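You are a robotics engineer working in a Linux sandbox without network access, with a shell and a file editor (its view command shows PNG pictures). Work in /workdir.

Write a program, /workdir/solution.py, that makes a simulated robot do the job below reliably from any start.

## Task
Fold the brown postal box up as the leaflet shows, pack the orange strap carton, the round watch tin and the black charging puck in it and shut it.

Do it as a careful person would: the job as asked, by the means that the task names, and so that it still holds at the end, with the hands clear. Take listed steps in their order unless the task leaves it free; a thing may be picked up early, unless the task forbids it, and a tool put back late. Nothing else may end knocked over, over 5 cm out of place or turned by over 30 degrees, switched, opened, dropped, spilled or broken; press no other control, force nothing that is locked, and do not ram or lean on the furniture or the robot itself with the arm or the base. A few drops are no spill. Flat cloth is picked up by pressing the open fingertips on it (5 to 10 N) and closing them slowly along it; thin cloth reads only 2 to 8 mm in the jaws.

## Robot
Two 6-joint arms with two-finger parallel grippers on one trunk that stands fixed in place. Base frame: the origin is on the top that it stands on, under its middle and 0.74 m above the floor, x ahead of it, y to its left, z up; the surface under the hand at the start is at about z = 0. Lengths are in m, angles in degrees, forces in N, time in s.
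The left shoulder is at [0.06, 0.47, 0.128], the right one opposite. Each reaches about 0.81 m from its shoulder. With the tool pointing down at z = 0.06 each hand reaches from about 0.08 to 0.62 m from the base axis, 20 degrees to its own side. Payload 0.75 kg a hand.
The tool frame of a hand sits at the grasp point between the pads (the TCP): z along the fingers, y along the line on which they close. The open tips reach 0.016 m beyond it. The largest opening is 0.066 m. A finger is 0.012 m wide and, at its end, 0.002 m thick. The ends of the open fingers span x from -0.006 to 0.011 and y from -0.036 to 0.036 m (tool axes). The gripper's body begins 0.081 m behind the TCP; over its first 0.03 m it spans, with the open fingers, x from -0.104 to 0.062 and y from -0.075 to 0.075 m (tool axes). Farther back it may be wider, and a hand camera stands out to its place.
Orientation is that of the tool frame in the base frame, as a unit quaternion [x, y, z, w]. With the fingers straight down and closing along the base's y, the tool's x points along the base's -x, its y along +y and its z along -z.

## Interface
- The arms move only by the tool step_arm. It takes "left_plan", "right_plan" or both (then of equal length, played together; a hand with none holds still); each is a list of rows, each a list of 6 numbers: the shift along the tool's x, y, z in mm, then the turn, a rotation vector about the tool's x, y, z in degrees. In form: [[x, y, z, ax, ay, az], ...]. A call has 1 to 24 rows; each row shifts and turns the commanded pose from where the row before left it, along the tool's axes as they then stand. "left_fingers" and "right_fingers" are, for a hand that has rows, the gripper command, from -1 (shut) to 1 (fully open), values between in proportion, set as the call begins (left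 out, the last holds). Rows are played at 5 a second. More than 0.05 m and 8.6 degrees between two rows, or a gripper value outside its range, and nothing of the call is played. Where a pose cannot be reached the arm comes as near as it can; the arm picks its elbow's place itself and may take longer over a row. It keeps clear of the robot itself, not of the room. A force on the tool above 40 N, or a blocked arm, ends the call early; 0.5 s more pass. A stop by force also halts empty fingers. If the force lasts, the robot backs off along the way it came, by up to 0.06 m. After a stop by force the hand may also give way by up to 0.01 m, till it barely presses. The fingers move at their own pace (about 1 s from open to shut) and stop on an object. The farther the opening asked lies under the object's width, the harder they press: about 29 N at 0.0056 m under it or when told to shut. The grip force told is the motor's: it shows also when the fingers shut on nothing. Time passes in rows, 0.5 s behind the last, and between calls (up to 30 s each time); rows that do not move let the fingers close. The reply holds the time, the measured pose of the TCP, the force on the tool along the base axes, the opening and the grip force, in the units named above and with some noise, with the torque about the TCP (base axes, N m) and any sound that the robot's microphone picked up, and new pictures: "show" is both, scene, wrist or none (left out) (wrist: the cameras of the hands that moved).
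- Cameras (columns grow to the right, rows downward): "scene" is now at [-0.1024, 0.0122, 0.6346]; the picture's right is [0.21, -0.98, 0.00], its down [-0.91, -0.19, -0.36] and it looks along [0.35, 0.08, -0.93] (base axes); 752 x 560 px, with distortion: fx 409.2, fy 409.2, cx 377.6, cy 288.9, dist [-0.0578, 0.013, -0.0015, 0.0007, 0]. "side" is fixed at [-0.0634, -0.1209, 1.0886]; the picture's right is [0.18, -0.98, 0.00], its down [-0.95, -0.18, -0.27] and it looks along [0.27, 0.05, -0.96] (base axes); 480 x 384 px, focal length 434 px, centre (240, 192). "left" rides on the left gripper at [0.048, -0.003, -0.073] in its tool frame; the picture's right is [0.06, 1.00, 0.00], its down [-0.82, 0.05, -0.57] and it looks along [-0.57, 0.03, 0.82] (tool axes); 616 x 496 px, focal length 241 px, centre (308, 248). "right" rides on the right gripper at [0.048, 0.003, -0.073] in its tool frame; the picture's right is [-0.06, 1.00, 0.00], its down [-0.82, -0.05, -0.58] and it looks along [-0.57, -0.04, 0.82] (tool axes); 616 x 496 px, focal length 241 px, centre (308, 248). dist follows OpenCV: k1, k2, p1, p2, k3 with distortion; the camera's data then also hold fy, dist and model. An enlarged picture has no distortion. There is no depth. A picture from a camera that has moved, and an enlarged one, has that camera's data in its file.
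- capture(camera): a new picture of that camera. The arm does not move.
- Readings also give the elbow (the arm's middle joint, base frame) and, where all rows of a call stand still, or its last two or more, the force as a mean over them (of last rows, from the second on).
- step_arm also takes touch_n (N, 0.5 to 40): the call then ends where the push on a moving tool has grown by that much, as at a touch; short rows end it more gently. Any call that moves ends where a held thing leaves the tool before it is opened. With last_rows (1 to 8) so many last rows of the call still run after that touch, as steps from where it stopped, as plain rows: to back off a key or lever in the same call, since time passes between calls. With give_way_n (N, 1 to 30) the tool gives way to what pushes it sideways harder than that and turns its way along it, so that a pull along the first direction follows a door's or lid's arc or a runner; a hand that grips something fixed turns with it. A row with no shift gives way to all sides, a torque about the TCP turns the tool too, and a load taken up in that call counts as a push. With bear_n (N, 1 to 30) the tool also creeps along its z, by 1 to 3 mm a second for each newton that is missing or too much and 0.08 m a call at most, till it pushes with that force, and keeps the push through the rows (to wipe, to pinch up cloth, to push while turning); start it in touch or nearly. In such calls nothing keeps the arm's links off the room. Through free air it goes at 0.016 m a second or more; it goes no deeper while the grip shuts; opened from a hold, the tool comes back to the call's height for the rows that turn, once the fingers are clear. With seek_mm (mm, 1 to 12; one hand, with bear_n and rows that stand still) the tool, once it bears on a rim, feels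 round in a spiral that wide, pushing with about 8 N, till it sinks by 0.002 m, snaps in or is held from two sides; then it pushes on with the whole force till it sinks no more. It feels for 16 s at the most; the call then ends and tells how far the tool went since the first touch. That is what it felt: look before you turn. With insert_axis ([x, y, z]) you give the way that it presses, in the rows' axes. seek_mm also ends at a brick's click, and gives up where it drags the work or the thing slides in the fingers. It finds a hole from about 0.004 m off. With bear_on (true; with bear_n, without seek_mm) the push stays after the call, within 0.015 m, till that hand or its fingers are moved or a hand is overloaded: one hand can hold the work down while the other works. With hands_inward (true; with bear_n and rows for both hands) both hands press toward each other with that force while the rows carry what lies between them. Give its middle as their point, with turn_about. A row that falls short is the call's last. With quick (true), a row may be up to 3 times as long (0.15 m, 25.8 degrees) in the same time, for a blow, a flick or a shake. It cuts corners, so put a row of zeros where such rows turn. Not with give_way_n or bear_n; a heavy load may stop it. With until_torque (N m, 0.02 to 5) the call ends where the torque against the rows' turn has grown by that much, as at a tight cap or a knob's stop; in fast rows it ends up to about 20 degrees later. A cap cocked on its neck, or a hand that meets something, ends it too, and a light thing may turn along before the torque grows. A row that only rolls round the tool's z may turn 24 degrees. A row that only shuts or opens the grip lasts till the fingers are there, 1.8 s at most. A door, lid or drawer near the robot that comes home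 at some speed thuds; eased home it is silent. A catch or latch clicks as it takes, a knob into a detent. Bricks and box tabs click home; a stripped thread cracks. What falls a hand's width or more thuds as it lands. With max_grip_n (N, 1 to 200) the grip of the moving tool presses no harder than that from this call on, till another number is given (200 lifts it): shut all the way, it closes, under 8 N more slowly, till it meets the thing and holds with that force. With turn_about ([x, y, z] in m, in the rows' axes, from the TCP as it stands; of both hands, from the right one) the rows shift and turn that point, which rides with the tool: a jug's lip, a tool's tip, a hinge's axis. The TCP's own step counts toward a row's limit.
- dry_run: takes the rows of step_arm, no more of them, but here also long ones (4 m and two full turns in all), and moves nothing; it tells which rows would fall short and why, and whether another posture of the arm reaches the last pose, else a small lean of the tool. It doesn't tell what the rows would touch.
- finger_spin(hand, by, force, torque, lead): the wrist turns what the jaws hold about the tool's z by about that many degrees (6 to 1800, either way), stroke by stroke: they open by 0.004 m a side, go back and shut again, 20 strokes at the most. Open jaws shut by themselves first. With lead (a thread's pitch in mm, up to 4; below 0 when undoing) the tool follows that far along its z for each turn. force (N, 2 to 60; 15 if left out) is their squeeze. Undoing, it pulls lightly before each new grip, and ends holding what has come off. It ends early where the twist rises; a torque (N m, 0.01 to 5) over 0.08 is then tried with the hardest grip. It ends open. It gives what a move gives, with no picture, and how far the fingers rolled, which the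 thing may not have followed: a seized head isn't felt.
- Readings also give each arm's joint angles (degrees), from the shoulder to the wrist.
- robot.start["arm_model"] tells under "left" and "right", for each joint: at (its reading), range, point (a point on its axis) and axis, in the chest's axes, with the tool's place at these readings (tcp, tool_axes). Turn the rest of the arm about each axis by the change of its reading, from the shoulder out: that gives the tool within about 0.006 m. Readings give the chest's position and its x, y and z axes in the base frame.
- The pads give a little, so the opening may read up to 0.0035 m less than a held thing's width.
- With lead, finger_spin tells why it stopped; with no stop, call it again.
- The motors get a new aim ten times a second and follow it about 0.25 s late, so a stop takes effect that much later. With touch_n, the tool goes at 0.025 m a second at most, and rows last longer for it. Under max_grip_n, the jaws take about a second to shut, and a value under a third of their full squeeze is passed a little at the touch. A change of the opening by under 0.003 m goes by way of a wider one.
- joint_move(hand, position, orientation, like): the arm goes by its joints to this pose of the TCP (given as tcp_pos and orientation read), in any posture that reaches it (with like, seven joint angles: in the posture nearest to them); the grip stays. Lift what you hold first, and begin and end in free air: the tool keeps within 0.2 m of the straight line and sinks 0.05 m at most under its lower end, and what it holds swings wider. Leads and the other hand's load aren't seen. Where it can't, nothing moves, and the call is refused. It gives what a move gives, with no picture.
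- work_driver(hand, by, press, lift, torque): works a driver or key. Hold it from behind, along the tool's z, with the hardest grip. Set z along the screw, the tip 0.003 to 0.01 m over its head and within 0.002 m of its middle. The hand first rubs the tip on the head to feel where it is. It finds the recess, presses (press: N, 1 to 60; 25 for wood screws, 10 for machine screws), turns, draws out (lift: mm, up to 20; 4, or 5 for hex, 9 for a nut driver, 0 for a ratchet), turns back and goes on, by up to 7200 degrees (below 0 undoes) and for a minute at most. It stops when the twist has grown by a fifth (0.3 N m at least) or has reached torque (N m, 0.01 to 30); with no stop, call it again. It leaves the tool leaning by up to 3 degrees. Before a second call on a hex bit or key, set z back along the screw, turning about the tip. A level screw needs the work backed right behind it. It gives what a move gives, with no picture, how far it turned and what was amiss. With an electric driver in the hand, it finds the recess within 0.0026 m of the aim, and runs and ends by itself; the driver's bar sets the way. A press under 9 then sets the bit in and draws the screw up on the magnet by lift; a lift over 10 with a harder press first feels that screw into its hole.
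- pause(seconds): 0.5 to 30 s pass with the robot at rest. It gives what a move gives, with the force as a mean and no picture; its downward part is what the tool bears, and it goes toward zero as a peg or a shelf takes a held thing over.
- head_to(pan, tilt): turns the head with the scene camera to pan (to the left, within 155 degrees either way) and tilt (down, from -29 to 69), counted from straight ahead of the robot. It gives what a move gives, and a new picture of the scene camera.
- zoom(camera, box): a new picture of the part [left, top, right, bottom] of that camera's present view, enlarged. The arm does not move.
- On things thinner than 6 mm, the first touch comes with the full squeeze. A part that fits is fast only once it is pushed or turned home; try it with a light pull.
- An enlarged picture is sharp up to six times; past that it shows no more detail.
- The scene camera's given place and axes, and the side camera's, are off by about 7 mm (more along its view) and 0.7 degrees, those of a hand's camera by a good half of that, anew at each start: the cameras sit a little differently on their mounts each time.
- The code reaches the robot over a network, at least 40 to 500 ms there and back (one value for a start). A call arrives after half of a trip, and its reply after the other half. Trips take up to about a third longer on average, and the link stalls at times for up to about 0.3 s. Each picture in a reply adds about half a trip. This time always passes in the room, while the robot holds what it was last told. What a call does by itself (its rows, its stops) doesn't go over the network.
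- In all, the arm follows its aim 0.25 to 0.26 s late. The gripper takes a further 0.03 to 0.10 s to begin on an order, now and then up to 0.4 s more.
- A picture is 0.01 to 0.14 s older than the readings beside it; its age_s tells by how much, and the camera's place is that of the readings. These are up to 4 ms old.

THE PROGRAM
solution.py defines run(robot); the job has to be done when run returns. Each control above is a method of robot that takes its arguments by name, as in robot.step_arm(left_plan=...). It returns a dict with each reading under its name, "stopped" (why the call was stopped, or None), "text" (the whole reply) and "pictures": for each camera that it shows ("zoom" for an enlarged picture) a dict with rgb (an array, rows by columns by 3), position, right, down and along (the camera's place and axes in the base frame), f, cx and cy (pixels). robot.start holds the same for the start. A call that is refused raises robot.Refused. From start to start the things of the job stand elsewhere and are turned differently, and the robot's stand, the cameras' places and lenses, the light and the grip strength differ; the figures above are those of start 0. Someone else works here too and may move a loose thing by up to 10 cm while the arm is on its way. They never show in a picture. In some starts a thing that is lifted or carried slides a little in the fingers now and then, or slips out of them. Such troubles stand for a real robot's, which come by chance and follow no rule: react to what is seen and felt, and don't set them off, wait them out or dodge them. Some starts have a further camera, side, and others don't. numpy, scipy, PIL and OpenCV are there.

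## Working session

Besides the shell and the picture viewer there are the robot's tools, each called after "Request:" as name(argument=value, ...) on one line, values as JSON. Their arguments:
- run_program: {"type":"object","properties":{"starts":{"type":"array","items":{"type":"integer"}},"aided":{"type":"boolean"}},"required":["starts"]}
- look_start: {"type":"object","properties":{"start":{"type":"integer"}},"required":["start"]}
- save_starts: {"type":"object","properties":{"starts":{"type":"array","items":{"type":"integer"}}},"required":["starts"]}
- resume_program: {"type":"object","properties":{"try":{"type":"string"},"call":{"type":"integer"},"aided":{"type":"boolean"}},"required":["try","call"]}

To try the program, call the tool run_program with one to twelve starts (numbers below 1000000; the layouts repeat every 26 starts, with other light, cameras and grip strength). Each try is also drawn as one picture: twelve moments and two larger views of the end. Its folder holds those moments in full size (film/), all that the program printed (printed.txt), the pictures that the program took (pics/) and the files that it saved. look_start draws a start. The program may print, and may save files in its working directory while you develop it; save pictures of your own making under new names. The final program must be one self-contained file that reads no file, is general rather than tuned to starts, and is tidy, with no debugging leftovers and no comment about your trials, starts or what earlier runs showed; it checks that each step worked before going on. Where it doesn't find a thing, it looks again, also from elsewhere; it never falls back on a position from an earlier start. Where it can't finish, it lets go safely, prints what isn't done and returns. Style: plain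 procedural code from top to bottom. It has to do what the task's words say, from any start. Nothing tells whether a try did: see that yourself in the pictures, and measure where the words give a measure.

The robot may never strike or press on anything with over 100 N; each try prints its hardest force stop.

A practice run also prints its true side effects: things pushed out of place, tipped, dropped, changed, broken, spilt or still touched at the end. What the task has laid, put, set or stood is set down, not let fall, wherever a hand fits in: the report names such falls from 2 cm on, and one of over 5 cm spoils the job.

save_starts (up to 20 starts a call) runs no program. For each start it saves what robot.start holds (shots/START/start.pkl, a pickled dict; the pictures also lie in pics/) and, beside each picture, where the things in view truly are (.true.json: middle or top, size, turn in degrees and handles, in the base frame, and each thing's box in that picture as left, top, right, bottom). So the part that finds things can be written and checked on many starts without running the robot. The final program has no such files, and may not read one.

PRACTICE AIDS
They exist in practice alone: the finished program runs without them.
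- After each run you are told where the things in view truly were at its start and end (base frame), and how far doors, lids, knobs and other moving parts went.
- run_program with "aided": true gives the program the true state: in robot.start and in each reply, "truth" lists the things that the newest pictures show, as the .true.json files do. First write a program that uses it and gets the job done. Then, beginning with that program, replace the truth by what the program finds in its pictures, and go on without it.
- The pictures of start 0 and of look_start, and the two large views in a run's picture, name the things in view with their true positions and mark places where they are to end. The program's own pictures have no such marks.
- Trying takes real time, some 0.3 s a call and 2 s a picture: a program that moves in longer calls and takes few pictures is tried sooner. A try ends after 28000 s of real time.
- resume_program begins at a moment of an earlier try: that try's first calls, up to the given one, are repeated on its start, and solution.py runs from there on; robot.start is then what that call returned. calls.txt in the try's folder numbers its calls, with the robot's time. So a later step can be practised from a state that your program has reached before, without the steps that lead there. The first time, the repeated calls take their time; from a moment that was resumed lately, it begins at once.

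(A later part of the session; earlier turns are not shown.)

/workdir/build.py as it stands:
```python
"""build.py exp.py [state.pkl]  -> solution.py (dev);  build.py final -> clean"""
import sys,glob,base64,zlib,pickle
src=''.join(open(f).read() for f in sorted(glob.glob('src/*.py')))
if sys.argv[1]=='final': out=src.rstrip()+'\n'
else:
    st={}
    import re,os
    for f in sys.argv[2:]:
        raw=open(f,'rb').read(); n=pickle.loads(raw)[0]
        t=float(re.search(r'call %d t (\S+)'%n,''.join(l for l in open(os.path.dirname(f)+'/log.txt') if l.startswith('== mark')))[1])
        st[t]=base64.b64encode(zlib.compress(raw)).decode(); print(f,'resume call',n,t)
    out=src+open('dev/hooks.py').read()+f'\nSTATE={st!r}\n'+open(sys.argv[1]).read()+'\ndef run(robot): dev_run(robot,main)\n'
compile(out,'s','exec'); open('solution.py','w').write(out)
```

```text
truly, parts that move: brown postal box left front ear turns from 90 (shut) to 0 (open) degrees: -0 at the start, -5.4 to 147.2 on the way, 89.6 at the end; brown postal box left side turns from 90 (shut) to 0 (open) degrees: 0 at the start, 0 to 138.4 on the way, 89.4 at the end; brown postal box front wall turns from 90 (shut) to 0 (open) degrees: -0 at the start, -0.2 to 90.5 on the way, 89.4 at the end; brown postal box wall top turns from 90 (shut) to 0 (open) degrees: -0 at the start, -0.4 to 97.5 on the way, 91.4 at the end; brown postal box inner wall turns from 90 (shut) to 0 (open) degrees: 0 at the start, -0.5 to 109.7 on the way, 87.7 at the end; brown postal box left back ear turns from 90 (shut) to 0 (open) degrees: 0 at the start, -5.6 to 147.2 on the way, 89.4 at the end; brown postal box right front ear turns from 90 (shut) to 0 (open) degrees: -0 at the start, -5.8 to 148.8 on the way, 89.6 at the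 end; brown postal box back wall turns from 90 (shut) to 0 (open) degrees: -0 at the start, -0.8 to 90.6 on the way, 87.4 at the end
== mark 10 call 522 t 1103.1

start 71: the program ran to its end; ended at 1143 s after 495 calls; force stops 0; side effects: none; picture: runs/065_start71/film.png
truly, at the start (base frame, m): brown postal box middle [0.159, -0.068, 0.002], turned 167.0 degrees; orange strap carton middle [0.206, 0.246, 0.013], turned -4.0 degrees; brown postal box inside top [0.158, -0.069, 0.003], turned 167.0 degrees; round watch tin middle [0.215, 0.322, 0.014], turned -7.0 degrees; black charging puck middle [0.197, 0.175, 0.013], turned -7.0 degrees; goods tray middle [0.206, 0.246, 0.006], turned -7.0 degrees; brown postal box left lid wing middle [0.213, -0.274, 0.002], turned to 0.0 degrees (shut 90.0, open 0.0); brown postal box left back ear middle [0.245, -0.185, 0.002], turned to 0.0 degrees (shut 90.0, open 0.0); brown postal box lid flap middle [0.097, -0.333, 0.002], turned to 0.0 degrees (shut 90.0, open 0.0); brown postal box lid middle [0.117, -0.249, 0.002], turned to 0.0 degrees (shut 90.0, open 0.0); postal box leaflet middle [0.492, 0.017, 0.133], turned -91.0 degrees; brown postal box inner wall middle [0.192, 0.079, 0.002], turned to 0.0 degrees (shut 90.0, open 0.0); brown postal box left side middle [0.266, -0.092, 0.002], turned to 0.0 degrees (shut 90.0, open 0.0)
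truly, at the end (base frame, m): brown postal box middle [0.152, 0.011, 0.002], turned -178.0 degrees; orange strap carton middle [0.147, 0.011, 0.012], turned -88.0 degrees; brown postal box inside top [0.152, 0.01, 0.003], turned -178.0 degrees; round watch tin middle [0.191, 0.006, 0.013], turned 49.0 degrees; black charging puck middle [0.106, 0.004, 0.012], turned 50.0 degrees; goods tray middle [0.206, 0.246, 0.006], turned -7.0 degrees; brown postal box wall top middle [0.149, 0.08, 0.05], turned to 87.7 degrees (shut 90.0, open 0.0); brown postal box left front ear middle [0.207, 0.082, 0.026], turned to 89.6 degrees (shut 90.0, open 0.0); brown postal box front wall middle [0.149, 0.083, 0.026], turned to 89.4 degrees (shut 90.0, open 0.0); brown postal box inner wall middle [0.15, 0.076, 0.026], turned to 91.4 degrees (shut 90.0, open 0.0); brown postal box lid flap middle [0.15, 0.072, 0.03], turned to 87.0 degrees (shut 90.0, open 0.0); brown postal box left back ear middle [0.213, -0.055, 0.026], turned to 89.4 degrees (shut 90.0, open 0.0); brown postal box back wall middle [0.154, -0.061, 0.026], turned to 87.3 degrees (shut 90.0, open 0.0); brown postal box right front ear middle [0.092, 0.078, 0.025], turned to 89.6 degrees (shut 90.0, open 0.0); brown postal box right back ear middle [0.095, -0.059, 0.025], turned to 89.4 degrees (shut 90.0, open 0.0); brown postal box left side middle [0.238, 0.014, 0.026], turned to 89.9 degrees (shut 90.0, open 0.0)
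truly, parts that move: brown postal box left lid wing turns from 90 (shut) to 0 (open) degrees: 0 at the start, 0 to 152.2 on the way, 90.2 at the end; brown postal box left back ear turns from 90 (shut) to 0 (open) degrees: 0 at the start, -5.8 to 146.7 on the way, 89.4 at the end; brown postal box lid flap turns from 90 (shut) to 0 (open) degrees: 0 at the start, -45.5 to 118.2 on the way, 87 at the end; brown postal box lid turns from 90 (shut) to 0 (open) degrees: 0 at the start, -8.9 to 92.6 on the way, 92.6 at the end; brown postal box inner wall turns from 90 (shut) to 0 (open) degrees: 0 at the start, -0.4 to 108.7 on the way, 91.4 at the end; brown postal box left side turns from 90 (shut) to 0 (open) degrees: 0 at the start, 0 to 138.5 on the way, 89.9 at the end; brown postal box back wall turns from 90 (shut) to 0 (open) degrees: -0 at the start, -1.6 to 90.5 on the way, 87.3 at the end; brown postal box right lid wing turns from 90 (shut) to 0 (open) degrees: 0 at the start, 0 to 149.2 on the way, 88.4 at the end
== mark 10 call 495 t 1142.8

start 72: the program ran to its end; ended at 1331 s after 541 calls; force stops 1, the hardest at 40 N; side effects: none; picture: runs/065_start72/film.png
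truly, at the start (base frame, m): brown postal box middle [0.187, -0.013, 0.002], turned -179.0 degrees; orange strap carton middle [0.147, 0.282, 0.013], turned 74.0 degrees; brown postal box inside top [0.188, -0.015, 0.003], turned -179.0 degrees; round watch tin middle [0.075, 0.307, 0.014], turned 71.0 degrees; black charging puck middle [0.215, 0.259, 0.013], turned 71.0 degrees; brown postal box left side middle [0.298, -0.011, 0.002], turned to 0.0 degrees (shut 90.0, open 0.0); postal box leaflet middle [0.434, -0.097, 0.133], turned -100.0 degrees; brown postal box left front ear middle [0.297, 0.086, 0.002], turned to -0.0 degrees (shut 90.0, open 0.0); brown postal box left back ear middle [0.299, -0.107, 0.002], turned to 0.0 degrees (shut 90.0, open 0.0); brown postal box front wall middle [0.186, 0.083, 0.002], turned to -0.0 degrees (shut 90.0, open 0.0); brown postal box wall top middle [0.186, 0.11, 0.002], turned to -0.0 degrees (shut 90.0, open 0.0); brown postal box back wall middle [0.189, -0.109, 0.002], turned to -0.0 degrees (shut 90.0, open 0.0); brown postal box inner wall middle [0.185, 0.137, 0.002], turned to 0.0 degrees (shut 90.0, open 0.0); brown postal box right side middle [0.077, -0.014, 0.002], turned to 0.0 degrees (shut 90.0, open 0.0); brown postal box left lid wing middle [0.29, -0.201, 0.002], turned to 0.0 degrees (shut 90.0, open 0.0); goods tray middle [0.147, 0.282, 0.006], turned 71.0 degrees
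truly, at the end (base frame, m): brown postal box middle [0.149, 0.011, 0.002], turned 180.0 degrees; orange strap carton middle [0.144, 0.01, 0.012], turned 90.0 degrees; brown postal box inside top [0.149, 0.009, 0.003], turned 180.0 degrees; round watch tin middle [0.19, 0.005, 0.013], turned 126.0 degrees; black charging puck middle [0.101, 0.006, 0.012], turned 126.0 degrees; goods tray middle [0.147, 0.282, 0.006], turned 71.0 degrees; brown postal box wall top middle [0.149, 0.079, 0.05], turned to 87.5 degrees (shut 90.0, open 0.0); brown postal box left front ear middle [0.206, 0.079, 0.026], turned to 89.6 degrees (shut 90.0, open 0.0); brown postal box front wall middle [0.149, 0.083, 0.026], turned to 89.4 degrees (shut 90.0, open 0.0); brown postal box inner wall middle [0.149, 0.076, 0.026], turned to 91.6 degrees (shut 90.0, open 0.0); brown postal box lid flap middle [0.149, 0.071, 0.025], turned to 85.1 degrees (shut 90.0, open 0.0); brown postal box left back ear middle [0.208, -0.058, 0.026], turned to 89.5 degrees (shut 90.0, open 0.0); brown postal box right front ear middle [0.091, 0.079, 0.026], turned to 89.6 degrees (shut 90.0, open 0.0); brown postal box back wall middle [0.149, -0.062, 0.026], turned to 87.5 degrees (shut 90.0, open 0.0); postal box leaflet middle [0.446, -0.084, 0.133], turned -97.0 degrees; brown postal box right back ear middle [0.089, -0.058, 0.026], turned to 89.5 degrees (shut 90.0, open 0.0)
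truly, parts that move: brown postal box left side turns from 90 (shut) to 0 (open) degrees: 0 at the start, 0 to 138.8 on the way, 89.6 at the end; brown postal box left front ear turns from 90 (shut) to 0 (open) degrees: -0 at the start, -6 to 147.3 on the way, 89.6 at the end; brown postal box left back ear turns from 90 (shut) to 0 (open) degrees: 0 at the start, -6.2 to 147.8 on the way, 89.5 at the end; brown postal box front wall turns from 90 (shut) to 0 (open) degrees: -0 at the start, -0.2 to 90.5 on the way, 89.4 at the end; brown postal box wall top turns from 90 (shut) to 0 (open) degrees: -0 at the start, -0.3 to 95.8 on the way, 87.5 at the end; brown postal box back wall turns from 90 (shut) to 0 (open) degrees: -0 at the start, -1.8 to 90.6 on the way, 87.5 at the end; brown postal box inner wall turns from 90 (shut) to 0 (open) degrees: 0 at the start, -0.4 to 110.2 on the way, 91.6 at the end; brown postal box right side turns from 90 (shut) to 0 (open) degrees: 0 at the start, 0 to 137.8 on the way, 89.6 at the end
== mark 10 call 541 t 1330.9

start 74: the program ran to its end; ended at 1122 s after 527 calls; force stops 0; side effects: none; picture: runs/065_start74/film.png
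truly, at the start (base frame, m): brown postal box middle [0.169, -0.034, 0.002], turned 172.0 degrees; orange strap carton middle [0.156, 0.303, 0.013], turned 98.0 degrees; brown postal box inside top [0.169, -0.036, 0.003], turned 172.0 degrees; round watch tin middle [0.08, 0.296, 0.014], turned 95.0 degrees; black charging puck middle [0.228, 0.309, 0.013], turned 95.0 degrees; brown postal box left lid wing middle [0.241, -0.236, 0.002], turned to 0.0 degrees (shut 90.0, open 0.0); brown postal box lid flap middle [0.13, -0.303, 0.002], turned to 0.0 degrees (shut 90.0, open 0.0); goods tray middle [0.156, 0.303, 0.006], turned 95.0 degrees; brown postal box left back ear middle [0.265, -0.144, 0.002], turned to 0.0 degrees (shut 90.0, open 0.0); brown postal box lid middle [0.143, -0.218, 0.002], turned to 0.0 degrees (shut 90.0, open 0.0)
truly, at the end (base frame, m): brown postal box middle [0.152, 0.011, 0.002], turned -179.0 degrees; orange strap carton middle [0.145, 0.009, 0.012], turned 91.0 degrees; brown postal box inside top [0.152, 0.01, 0.003], turned -179.0 degrees; round watch tin middle [0.193, 0.006, 0.013], turned 150.0 degrees; black charging puck middle [0.104, 0.006, 0.012], turned 150.0 degrees; goods tray middle [0.156, 0.303, 0.006], turned 95.0 degrees; brown postal box wall top middle [0.151, 0.08, 0.05], turned to 88.8 degrees (shut 90.0, open 0.0); brown postal box left front ear middle [0.208, 0.081, 0.026], turned to 89.6 degrees (shut 90.0, open 0.0); brown postal box front wall middle [0.15, 0.083, 0.026], turned to 89.4 degrees (shut 90.0, open 0.0); brown postal box inner wall middle [0.151, 0.076, 0.026], turned to 90.4 degrees (shut 90.0, open 0.0); brown postal box lid flap middle [0.151, 0.072, 0.028], turned to 86.4 degrees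 (shut 90.0, open 0.0); brown postal box left back ear middle [0.212, -0.056, 0.026], turned to 89.4 degrees (shut 90.0, open 0.0); brown postal box right front ear middle [0.093, 0.079, 0.026], turned to 89.6 degrees (shut 90.0, open 0.0); brown postal box back wall middle [0.153, -0.061, 0.026], turned to 87.4 degrees (shut 90.0, open 0.0); brown postal box right back ear middle [0.093, -0.058, 0.025], turned to 89.4 degrees (shut 90.0, open 0.0); brown postal box left side middle [0.238, 0.013, 0.026], turned to 89.3 degrees (shut 90.0, open 0.0)
truly, parts that move: brown postal box left lid wing turns from 90 (shut) to 0 (open) degrees: 0 at the start, 0 to 151.2 on the way, 89.4 at the end; brown postal box lid flap turns from 90 (shut) to 0 (open) degrees: 0 at the start, -44.7 to 118.6 on the way, 86.4 at the end; brown postal box left back ear turns from 90 (shut) to 0 (open) degrees: 0 at the start, -4.9 to 147.6 on the way, 89.4 at the end; brown postal box lid turns from 90 (shut) to 0 (open) degrees: 0 at the start, -9.9 to 93.3 on the way, 93.3 at the end; brown postal box right lid wing turns from 90 (shut) to 0 (open) degrees: 0 at the start, 0 to 150.1 on the way, 88.8 at the end; brown postal box back wall turns from 90 (shut) to 0 (open) degrees: -0 at the start, -1.1 to 90.6 on the way, 87.4 at the end; brown postal box inner wall turns from 90 (shut) to 0 (open) degrees: 0 at the start, -0.2 to 109.3 on the way, 90.4 at the end; brown postal box wall top turns from 90 (shut) to 0 (open) degrees: -0 at the start, -0.6 to 95.8 on the way, 88.8 at the end
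== mark 10 call 527 t 1122.0

start 76: the program ran to its end; ended at 1321 s after 556 calls; force stops 0; side effects: none; picture: runs/065_start76/film.png
truly, at the start (base frame, m): brown postal box middle [0.202, -0.09, 0.002], turned 168.0 degrees; orange strap carton middle [0.289, 0.238, 0.013], turned 89.0 degrees; brown postal box inside top [0.202, -0.092, 0.003], turned 168.0 degrees; round watch tin middle [0.213, 0.244, 0.014], turned 86.0 degrees; black charging puck middle [0.361, 0.233, 0.013], turned 86.0 degrees; postal box leaflet middle [0.474, -0.091, 0.133], turned -85.0 degrees; brown postal box left front ear middle [0.33, -0.018, 0.002], turned to -0.0 degrees (shut 90.0, open 0.0); brown postal box left side middle [0.31, -0.113, 0.002], turned to 0.0 degrees (shut 90.0, open 0.0); brown postal box front wall middle [0.222, 0.004, 0.002], turned to -0.0 degrees (shut 90.0, open 0.0); brown postal box wall top middle [0.228, 0.031, 0.002], turned to -0.0 degrees (shut 90.0, open 0.0); brown postal box left back ear middle [0.29, -0.206, 0.002], turned to 0.0 degrees (shut 90.0, open 0.0); brown postal box inner wall middle [0.233, 0.057, 0.002], turned to 0.0 degrees (shut 90.0, open 0.0); goods tray middle [0.289, 0.238, 0.006], turned 86.0 degrees; brown postal box back wall middle [0.182, -0.184, 0.002], turned to -0.0 degrees (shut 90.0, open 0.0); brown postal box left lid wing middle [0.26, -0.296, 0.002], turned to 0.0 degrees (shut 90.0, open 0.0); brown postal box right front ear middle [0.114, 0.029, 0.002], turned to -0.0 degrees (shut 90.0, open 0.0)
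truly, at the end (base frame, m): brown postal box middle [0.164, 0.015, 0.002], turned 179.0 degrees; orange strap carton middle [0.158, 0.016, 0.012], turned 90.0 degrees; brown postal box inside top [0.164, 0.014, 0.003], turned 179.0 degrees; round watch tin middle [0.207, 0.01, 0.013], turned 141.0 degrees; black charging puck middle [0.116, 0.011, 0.012], turned 141.0 degrees; goods tray middle [0.289, 0.238, 0.006], turned 86.0 degrees; brown postal box wall top middle [0.164, 0.084, 0.05], turned to 90.5 degrees (shut 90.0, open 0.0); brown postal box left front ear middle [0.222, 0.083, 0.026], turned to 89.6 degrees (shut 90.0, open 0.0); brown postal box front wall middle [0.165, 0.087, 0.026], turned to 89.4 degrees (shut 90.0, open 0.0); brown postal box inner wall middle [0.164, 0.08, 0.026], turned to 88.6 degrees (shut 90.0, open 0.0); brown postal box lid flap middle [0.164, 0.075, 0.024], turned to 84.5 degrees (shut 90.0, open 0.0); brown postal box right front ear middle [0.107, 0.084, 0.026], turned to 89.6 degrees (shut 90.0, open 0.0); brown postal box left back ear middle [0.223, -0.054, 0.026], turned to 89.4 degrees (shut 90.0, open 0.0); postal box leaflet middle [0.478, -0.099, 0.133], turned -86.0 degrees; brown postal box back wall middle [0.163, -0.057, 0.026], turned to 87.5 degrees (shut 90.0, open 0.0); brown postal box right back ear middle [0.103, -0.053, 0.026], turned to 89.4 degrees (shut 90.0, open 0.0)
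truly, parts that move: brown postal box left front ear turns from 90 (shut) to 0 (open) degrees: -0 at the start, -6.6 to 146.8 on the way, 89.6 at the end; brown postal box left side turns from 90 (shut) to 0 (open) degrees: 0 at the start, 0 to 139.1 on the way, 89.7 at the end; brown postal box front wall turns from 90 (shut) to 0 (open) degrees: -0 at the start, -0.3 to 91 on the way, 89.4 at the end; brown postal box wall top turns from 90 (shut) to 0 (open) degrees: -0 at the start, -0.4 to 95.8 on the way, 90.5 at the end; brown postal box left back ear turns from 90 (shut) to 0 (open) degrees: 0 at the start, -6.7 to 147.2 on the way, 89.4 at the end; brown postal box inner wall turns from 90 (shut) to 0 (open) degrees: 0 at the start, -0.4 to 102.9 on the way, 88.6 at the end; brown postal box back wall turns from 90 (shut) to 0 (open) degrees: -0 at the start, -2.4 to 90.6 on the way, 87.5 at the end; brown postal box left lid wing turns from 90 (shut) to 0 (open) degrees: 0 at the start, 0 to 152.4 on the way, 89.9 at the end
== mark 10 call 556 t 1321.2

start 83: the program ran to its end; ended at 1280 s after 523 calls; force stops 0; side effects: none; picture: runs/065_start83/film.png
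truly, at the start (base frame, m): brown postal box middle [0.157, -0.07, 0.002], turned -170.0 degrees; orange strap carton middle [0.264, 0.309, 0.013], turned -156.0 degrees; brown postal box inside top [0.158, -0.071, 0.003], turned -170.0 degrees; round watch tin middle [0.291, 0.238, 0.014], turned -159.0 degrees; black charging puck middle [0.238, 0.376, 0.013], turned -159.0 degrees; brown postal box lid flap middle [0.203, -0.338, 0.002], turned to 0.0 degrees (shut 90.0, open 0.0); brown postal box left lid wing middle [0.288, -0.24, 0.002], turned to 0.0 degrees (shut 90.0, open 0.0); goods tray middle [0.264, 0.309, 0.006], turned -159.0 degrees; brown postal box lid middle [0.189, -0.253, 0.002], turned to 0.0 degrees (shut 90.0, open 0.0); postal box leaflet middle [0.442, -0.115, 0.133], turned -75.0 degrees; brown postal box left back ear middle [0.282, -0.145, 0.002], turned to 0.0 degrees (shut 90.0, open 0.0); brown postal box right lid wing middle [0.09, -0.273, 0.002], turned to 0.0 degrees (shut 90.0, open 0.0); brown postal box back wall middle [0.173, -0.164, 0.002], turned to -0.0 degrees (shut 90.0, open 0.0); brown postal box left front ear middle [0.25, 0.045, 0.002], turned to -0.0 degrees (shut 90.0, open 0.0); brown postal box inner wall middle [0.132, 0.078, 0.002], turned to 0.0 degrees (shut 90.0, open 0.0); brown postal box wall top middle [0.137, 0.052, 0.002], turned to -0.0 degrees (shut 90.0, open 0.0)
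truly, at the end (base frame, m): brown postal box middle [0.156, 0.017, 0.002], turned 179.0 degrees; orange strap carton middle [0.15, 0.018, 0.012], turned 89.0 degrees; brown postal box inside top [0.156, 0.016, 0.003], turned 179.0 degrees; round watch tin middle [0.2, 0.01, 0.013], turned -104.0 degrees; black charging puck middle [0.108, 0.011, 0.012], turned -103.0 degrees; goods tray middle [0.264, 0.309, 0.006], turned -159.0 degrees; brown postal box wall top middle [0.158, 0.086, 0.05], turned to 90.2 degrees (shut 90.0, open 0.0); brown postal box left front ear middle [0.215, 0.085, 0.026], turned to 89.6 degrees (shut 90.0, open 0.0); brown postal box front wall middle [0.158, 0.089, 0.026], turned to 89.4 degrees (shut 90.0, open 0.0); postal box leaflet middle [0.457, -0.112, 0.133], turned -79.0 degrees; brown postal box inner wall middle [0.158, 0.082, 0.026], turned to 88.9 degrees (shut 90.0, open 0.0); brown postal box lid flap middle [0.158, 0.077, 0.024], turned to 84.6 degrees (shut 90.0, open 0.0); brown postal box left back ear middle [0.215, -0.052, 0.026], turned to 89.4 degrees (shut 90.0, open 0.0); brown postal box back wall middle [0.155, -0.055, 0.026], turned to 87.5 degrees (shut 90.0, open 0.0); brown postal box right back ear middle [0.096, -0.05, 0.025], turned to 89.4 degrees (shut 90.0, open 0.0); brown postal box left side middle [0.243, 0.016, 0.026], turned to 89.8 degrees (shut 90.0, open 0.0)
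truly, parts that move: brown postal box lid flap turns from 90 (shut) to 0 (open) degrees: 0 at the start, -46.8 to 119.3 on the way, 84.6 at the end; brown postal box left lid wing turns from 90 (shut) to 0 (open) degrees: 0 at the start, 0 to 152.3 on the way, 90.4 at the end; brown postal box lid turns from 90 (shut) to 0 (open) degrees: 0 at the start, -5.7 to 95.1 on the way, 95.1 at the end; brown postal box left back ear turns from 90 (shut) to 0 (open) degrees: 0 at the start, -7.3 to 146 on the way, 89.4 at the end; brown postal box right lid wing turns from 90 (shut) to 0 (open) degrees: 0 at the start, -0.4 to 152.3 on the way, 90.4 at the end; brown postal box back wall turns from 90 (shut) to 0 (open) degrees: -0 at the start, -2.7 to 90.6 on the way, 87.5 at the end; brown postal box left front ear turns from 90 (shut) to 0 (open) degrees: -0 at the start, -7.1 to 146.2 on the way, 89.6 at the end; brown postal box inner wall turns from 90 (shut) to 0 (open) degrees: 0 at the start, -0.7 to 109.7 on the way, 88.9 at the end
== mark 10 call 523 t 1279.6

start 84: the program ran to its end; ended at 1221 s after 534 calls; force stops 0; side effects: none; picture: runs/065_start84/film.png
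truly, at the start (base frame, m): brown postal box middle [0.168, 0.054, 0.002], turned 2.0 degrees; orange strap carton middle [0.158, -0.253, 0.013], turned -116.0 degrees; brown postal box inside top [0.168, 0.056, 0.003], turned 2.0 degrees; round watch tin middle [0.224, -0.29, 0.014], turned -119.0 degrees; black charging puck middle [0.095, -0.218, 0.013], turned -119.0 degrees; brown postal box right lid wing middle [0.26, 0.247, 0.002], turned to 0.0 degrees (shut 90.0, open 0.0); goods tray middle [0.158, -0.253, 0.006], turned -119.0 degrees; brown postal box lid flap middle [0.157, 0.326, 0.002], turned to 0.0 degrees (shut 90.0, open 0.0); brown postal box lid middle [0.16, 0.24, 0.002], turned to 0.0 degrees (shut 90.0, open 0.0); brown postal box right back ear middle [0.274, 0.154, 0.002], turned to 0.0 degrees (shut 90.0, open 0.0); brown postal box inner wall middle [0.174, -0.096, 0.002], turned to 0.0 degrees (shut 90.0, open 0.0)
truly, at the end (base frame, m): brown postal box middle [0.157, -0.015, 0.002], turned -1.0 degrees; orange strap carton middle [0.15, -0.015, 0.012], turned -91.0 degrees; brown postal box inside top [0.157, -0.014, 0.003], turned -1.0 degrees; round watch tin middle [0.198, -0.01, 0.013], turned -156.0 degrees; black charging puck middle [0.111, -0.009, 0.012], turned -155.0 degrees; goods tray middle [0.158, -0.253, 0.006], turned -119.0 degrees; brown postal box wall top middle [0.156, -0.084, 0.05], turned to 87.3 degrees (shut 90.0, open 0.0); brown postal box right front ear middle [0.213, -0.085, 0.026], turned to 89.6 degrees (shut 90.0, open 0.0); brown postal box front wall middle [0.156, -0.087, 0.026], turned to 89.4 degrees (shut 90.0, open 0.0); brown postal box inner wall middle [0.156, -0.08, 0.026], turned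 to 91.9 degrees (shut 90.0, open 0.0); brown postal box lid flap middle [0.156, -0.076, 0.028], turned to 86.3 degrees (shut 90.0, open 0.0); brown postal box left front ear middle [0.099, -0.083, 0.025], turned to 89.6 degrees (shut 90.0, open 0.0); brown postal box right back ear middle [0.217, 0.052, 0.025], turned to 89.4 degrees (shut 90.0, open 0.0); brown postal box back wall middle [0.158, 0.057, 0.026], turned to 87.4 degrees (shut 90.0, open 0.0); brown postal box left back ear middle [0.098, 0.054, 0.025], turned to 89.4 degrees (shut 90.0, open 0.0); brown postal box right side middle [0.243, -0.016, 0.026], turned to 90.0 degrees (shut 90.0, open 0.0)
truly, parts that move: brown postal box right lid wing turns from 90 (shut) to 0 (open) degrees: 0 at the start, 0 to 152.5 on the way, 90.3 at the end; brown postal box lid flap turns from 90 (shut) to 0 (open) degrees: 0 at the start, -47 to 119.4 on the way, 86.3 at the end; brown postal box lid turns from 90 (shut) to 0 (open) degrees: 0 at the start, -10.8 to 93.4 on the way, 93.4 at the end; brown postal box right back ear turns from 90 (shut) to 0 (open) degrees: 0 at the start, -5.7 to 146.5 on the way, 89.4 at the end; brown postal box inner wall turns from 90 (shut) to 0 (open) degrees: 0 at the start, -0.1 to 103 on the way, 91.9 at the end; brown postal box left lid wing turns from 90 (shut) to 0 (open) degrees: 0 at the start, 0 to 149.7 on the way, 88.6 at the end; brown postal box back wall turns from 90 (shut) to 0 (open) degrees: -0 at the start, -3.6 to 90.6 on the way, 87.4 at the end; brown postal box left back ear turns from 90 (shut) to 0 (open) degrees: 0 at the start, -4.4 to 147.3 on the way, 89.4 at the end
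== mark 10 call 534 t 1220.7
```

```bash
cd /workdir && python3 build.py final && wc -l solution.py && python3 -m py_compile solution.py && (python3 -m pyflakes solution.py 2>&1 | head) ; sed -n 1,330p solution.py
```

```text
1497 solution.py
python3.13: No module named pyflakes
"""Fold a postal box with two arms, pack three goods in it and shut it.

Lengths are in mm and angles in degrees. The box frame has its origin under the middle of the
floor panel, X across the box, Y from the double front wall to the lid's hinge, and Z up.
"""
from functools import lru_cache
from itertools import product
from types import SimpleNamespace

import cv2
import numpy as np
from scipy.ndimage import gaussian_filter, map_coordinates
from scipy.optimize import least_squares
from scipy.spatial.transform import Rotation

HANDS = ('left', 'right')
X, Y, Z = np.eye(3)
W = SimpleNamespace()  # the robot, its last reply, and what is known of the arms and the box


class Failed(Exception):
    """A step of the job could not be done."""


class Stopped(Failed):
    """The robot ended a move early."""


# ---------------------------------------------------------------- geometry

def unit(v):
    return np.asarray(v, float) / np.linalg.norm(v)


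def cos_sin(angle):
    return np.cos(np.radians(angle)), np.sin(np.radians(angle))


def Rx(angle):
    c, s = cos_sin(angle)
    return np.array([[1, 0, 0], [0, c, -s], [0, s, c]])


def Ry(angle):
    c, s = cos_sin(angle)
    return np.array([[c, 0, s], [0, 1, 0], [-s, 0, c]])


def Rz(angle):
    c, s = cos_sin(angle)
    return np.array([[c, -s, 0], [s, c, 0], [0, 0, 1]])


def rotvec(R):
    return np.degrees(Rotation.from_matrix(R).as_rotvec())


def turn(vector):
    return cv2.Rodrigues(np.radians(np.asarray(vector, float)))[0]


def pose(p, R=np.eye(3)):
    T = np.eye(4)
    T[:3, :3], T[:3, 3] = R, p
    return T


def inv(T):
    return pose(-T[:3, :3].T @ T[:3, 3], T[:3, :3].T)


def apply(T, p):
    return np.asarray(p, float) @ T[:3, :3].T + T[:3, 3]


def twist(x):
    return pose(x[:3], turn(x[3:6]))


def flat_pose(x, y, yaw):
    return pose([x, y, 0], Rz(yaw))


def yaw_of(T):
    return np.degrees(np.arctan2(T[1, 0], T[0, 0]))


def wrap(angle):
    return (angle + 180) % 360 - 180


# ---------------------------------------------------------------- the arms' model

UPPER_ARM, ELBOW_OFFSET, FOREARM, HAND = 300, 59.55, 300, 199.7
STIFFNESS = np.array([100, 260, 222, 40, 90, 20.])   # N m per radian
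SAG = np.array([0, .16, .17, .5, .4, 0])             # degrees per N m of weight
FRICTION = np.array([.28, .1, .44, .18, .14, .3])    # degrees that a moving joint trails by
LOAD_FRICTION = np.array([0, .095, 0, 0, 0, 0])      # more of that per N m of weight
WRIST_RANGE = (-104.5, 125.5)                        # of the fifth joint
TIP = np.array([3.5, 0, 16])                         # middle of the fingers' ends, tool frame
CORNER = np.array([8.7, 0, 16])                      # their corner on the camera's side
OPEN = 66


def chain(hand, q):
    """The tool's pose, and a point on each joint's axis and its direction."""
    shoulder = W.shoulder[hand]
    R1 = Rz(q[0])
    R2 = R1 @ Ry(q[1])
    R3 = R2 @ Ry(q[2])
    R4 = R3 @ Rz(q[3])
    R5 = R4 @ Ry(q[4])
    R6 = R5 @ Rz(q[5])
    elbow = shoulder + R2 @ [ELBOW_OFFSET, 0, UPPER_ARM]
    wrist = elbow + R3[:, 2] * FOREARM
    points = np.array([shoulder, shoulder, elbow, wrist, wrist, wrist])
    axes = np.array([R1[:, 2], R1[:, 1], R1[:, 1], R3[:, 2], R4[:, 1], R5[:, 2]])
    return pose(wrist + R6[:, 2] * HAND, R6), points, axes


def forward(hand, q):
    return chain(hand, q)[0]


def inverse(hand, T, near):
    """The joint angles for a pose of the tool, in the posture nearest to the given angles."""
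    w = T[:3, 3] - T[:3, 2] * HAND - W.shoulder[hand]
    upper, bend = np.hypot(UPPER_ARM, ELBOW_OFFSET), np.arctan2(ELBOW_OFFSET, UPPER_ARM)
    elbow = np.arccos(np.clip((w @ w - upper ** 2 - FOREARM ** 2) / (2 * upper * FOREARM), -1, 1))
    lift = np.arctan2(np.hypot(*w[:2]), w[2]) - np.arctan2(FOREARM * np.sin(elbow), upper + FOREARM * np.cos(elbow))
    arm = np.degrees([np.arctan2(w[1], w[0]), lift - bend, elbow + bend])
    M = (Rz(arm[0]) @ Ry(arm[1] + arm[2])).T @ T[:3, :3]
    options = [np.r_[arm, np.degrees([np.arctan2(s * M[1, 2], s * M[0, 2]), s * np.arccos(np.clip(M[2, 2], -1, 1)),
                                      np.arctan2(s * M[2, 1], -s * M[2, 0])])] for s in (1, -1)]
    return min(options, key=lambda q: abs(q - near).sum())


def weight_torques(T, points, axes):
    masses = [(1, points[1] + .7 * (points[2] - points[1]), .79), (2, points[2] + .35 * (points[3] - points[2]), .32),
              (3, points[2] + .84 * (points[3] - points[2]), .41), (4, apply(T, [0, 0, -153]), .12),
              (5, apply(T, [-12, 0, -95]), .6)]
    torques = np.zeros(6)
    for joint, centre, mass in masses:
        torques[:joint + 1] -= np.cross(axes[:joint + 1], centre - points[:joint + 1])[:, 2] * 9.81 * mass / 1000
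    return torques


def read_pose(reply, hand):
    return pose(np.array(reply[hand + '_tcp_pos']) * 1000, Rotation.from_quat(reply[hand + '_orientation']).as_matrix())


def read_joints(reply, hand):
    a, s = reply[hand + '_joint angles'], -1 if hand == 'left' else 1
    return inverse(hand, read_pose(reply, hand), np.array([s * a[0], a[1], a[3], s * a[4], a[5], s * a[6]]))


def true_pose(hand):
    """Where the tool is in the base frame, with the calibrated joint offsets."""
    return forward(hand, read_joints(W.reply, hand) + W.arm[hand].offset)


def opening(hand):
    return W.reply[hand + '_width'] * 1000


# ---------------------------------------------------------------- moving

def aim(azimuth, tilt, roll=0):
    """Fingers down, then tilted toward the azimuth; with no roll the hand's camera hangs underneath."""
    return Rz(azimuth) @ Ry(180 - tilt) @ Rz(roll)


def at(p, R, point=TIP, force=(0, 0, 0), frame=None):
    """A waypoint: the tool's point at p, pushing with the force; all in the box frame or the given one."""
    frame = W.box if frame is None else frame
    point = np.array(point, float)
    return SimpleNamespace(T=frame @ pose(np.array(p, float) - R @ point, R), point=point,
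                           force=frame[:3, :3] @ np.array(force, float))


def shifted(hand, shift):
    """The hand's present waypoint, shifted along the base's axes and without its push."""
    goal = W.arm[hand].goal
    return SimpleNamespace(T=pose(goal.T[:3, 3] + shift, goal.T[:3, :3]), point=goal.point, force=np.zeros(3))


def between(a, b, t):
    R = a.T[:3, :3] @ turn(t * rotvec(a.T[:3, :3].T @ b.T[:3, :3]))
    p = apply(a.T, b.point) * (1 - t) + apply(b.T, b.point) * t
    return SimpleNamespace(T=pose(p - R @ b.point, R), point=b.point, force=a.force * (1 - t) + b.force * t)


def next_row(hand, goal):
    """The row that takes the tool to the goal: the command leads by the joints' sag, friction and spring."""
    arm = W.arm[hand]
    q = inverse(hand, goal.T, arm.q + arm.offset) - arm.offset
    arm.way = np.clip(arm.way + (q - arm.q) / .1, -1, 1)
    arm.q, arm.goal = q, goal
    T, points, axes = chain(hand, q)
    weight = weight_torques(T, points, axes)
    push = np.cross(axes, apply(T, goal.point) - points) @ goal.force / 1000
    free = np.clip(1 + goal.force[2] / 15, 0, 1)
    lead = free * (arm.bias + (FRICTION + LOAD_FRICTION * abs(weight)) * arm.way) - SAG * weight + np.degrees(push / STIFFNESS)
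    aimed = q + lead
    aimed[4] = np.clip(aimed[4], *WRIST_RANGE)
    command = forward(hand, aimed)
    change = inv(arm.command) @ command
    arm.command = command
    row = np.r_[change[:3, 3], rotvec(change[:3, :3])]
    parts = int(max(np.linalg.norm(row[:3]) / 48, np.linalg.norm(row[3:]) / 8.4)) + 1
    return row, parts


def split_row(row, parts):
    step = turn(row[3:] / parts)
    return [[float(v) for v in np.r_[np.linalg.matrix_power(step.T, k) @ row[:3], row[3:]] / parts] for k in range(parts)]


def go(paths, speed=20, spin=6, grip=None, wait=0, **options):
    """Take each hand through its waypoints, all together, at most speed mm and spin degrees a row."""
    rows = {hand: [] for hand in paths}
    for i in range(max(map(len, paths.values()))):
        legs = {hand: (W.arm[hand].goal, path[min(i, len(path) - 1)]) for hand, path in paths.items()}
        count = int(np.ceil(max(max(np.linalg.norm(apply(a.T, b.point) - apply(b.T, b.point)) / speed,
                                    np.linalg.norm(rotvec(a.T[:3, :3].T @ b.T[:3, :3])) / spin,
                                    np.linalg.norm(a.force - b.force) / 3, 1) for a, b in legs.values())))
        ease = [count - .3] if i == max(map(len, paths.values())) - 1 and speed > 8 else []
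        for k in [*range(1, count), *ease, count]:
            steps = {hand: next_row(hand, between(a, b, k / count)) for hand, (a, b) in legs.items()}
            parts = max(parts for _, parts in steps.values())
            for hand, (row, _) in steps.items():
                rows[hand] += split_row(row, parts)
    play({hand: plan + [[0.] * 6] * wait for hand, plan in rows.items()}, grip, **options)


def play(rows, grip=None, exact=True, **options):
    fingers = {hand + '_fingers': float(2 * width / OPEN - 1) for hand, width in (grip or {}).items()}
    for i in range(0, max(map(len, rows.values())), 24):
        W.reply = W.robot.step_arm(**{hand + '_plan': plan[i:i + 24] for hand, plan in rows.items()}, **fingers, **options)
        W.clicks += (W.reply.get('heard') or '').count('click')
        if W.reply['stopped'] or exact and 'out of reach' in W.reply['text']:
            # a stop drops both hands' commands to where they are, and then the arms sink a little
            for hand in HANDS if W.reply['stopped'] else rows:
                q = read_joints(W.reply, hand)
                take_up(hand, forward(hand, q - .4 * SAG * weight_torques(*chain(hand, q))))
            raise Stopped('the arm was ' + (W.reply['stopped'] or 'out of reach'))


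def set_grip(hand, width):
    rows = 1 + int(abs(width - opening(hand)) / 15)
    play({hand: [[0.] * 6] * rows}, {hand: width})


def load(hand):
    return np.linalg.norm(W.reply[hand + '_wrist_force'])


def miss(hand):
    """How far the tool's point is from its waypoint, along the box's axes."""
    goal = W.arm[hand].goal
    return W.box[:3, :3].T @ (apply(true_pose(hand), goal.point) - apply(goal.T, goal.point))


def settle(*hands, within=1.):
    """In free air: nudge the joints until the tools are at their waypoints."""
    for _ in range(4):
        off = [hand for hand in hands if np.linalg.norm(miss(hand)) > within]
        if not off:
            return
        for hand in off:
            arm = W.arm[hand]
            short = arm.q - read_joints(W.reply, hand)
            way = np.where(abs(short) > .04, np.sign(short), arm.way)
            arm.bias = np.clip(arm.bias + short * np.where(way * arm.way > .99, .8, .3), -.6, .6)
            arm.way = way
        go({hand: [W.arm[hand].goal] for hand in off}, wait=1)


def take_up(hand, command):
    """Begin anew from a known command."""
    arm = W.arm[hand]
    arm.command, arm.q, arm.way = command, read_joints(W.reply, hand), np.zeros(6)
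    arm.goal = SimpleNamespace(T=true_pose(hand), point=TIP, force=np.zeros(3))


def resync(hand):
    """In free air: go to the waypoint by the joints, after which the commanded pose is known exactly."""
    arm = W.arm[hand]
    arm.command = forward(hand, arm.q)
    W.reply = W.robot.joint_move(hand=hand, position=(arm.command[:3, 3] / 1000).tolist(),
                                 orientation=Rotation.from_matrix(arm.command[:3, :3]).as_quat().tolist())
    arm.bias, arm.way = np.zeros(6), np.zeros(6)


def home(hand):
    side = 1 if hand == 'left' else -1
    return at([230, 400 * side, 230], aim(-45 * side, 0), frame=np.eye(4))


def wake(robot):
    """Read the arms' data, and take both hands up and out of the head camera's way."""
    W.robot, W.reply, W.arm, W.shoulder, W.clicks = robot, robot.start, {}, {}, 0
    for hand in HANDS:
        W.shoulder[hand] = (np.array(robot.start['arm_model'][hand]['point'][1]) + robot.start['chest position']) * 1000
        W.arm[hand] = SimpleNamespace(offset=np.zeros(6), bias=np.zeros(6), mount=None)
        take_up(hand, read_pose(robot.start, hand))
    back = {hand: min(0, 230 - W.arm[hand].goal.T[0, 3]) for hand in HANDS}
    go({hand: [shifted(hand, [back[hand], 0, 20]), home(hand)] for hand in HANDS}, speed=30)
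    for hand in HANDS:
        resync(hand)


# ---------------------------------------------------------------- cameras

def camera_pose(picture):
    u, _, v = np.linalg.svd(np.stack([picture['right'], picture['down'], picture['along']], 1))
    return pose(np.array(picture['position']) * 1000, u @ v)


def pixels(picture, points):
    """Pixels of points that are given in the camera's frame."""
    depth = np.maximum(points[..., 2], 1)
    x, y = points[..., 0] / depth, points[..., 1] / depth
    if picture.get('dist') is not None:
        k1, k2, p1, p2, k3 = picture['dist']
        r = np.minimum(x * x + y * y, 3)
        gain = 1 + r * (k1 + r * (k2 + r * k3))
        x, y = x * gain + 2 * p1 * x * y + p2 * (r + 2 * x * x), y * gain + p1 * (r + 2 * y * y) + 2 * p2 * x * y
    return np.stack([picture['cx'] + picture['f'] * x, picture['cy'] + picture['f'] * y], -1)
```

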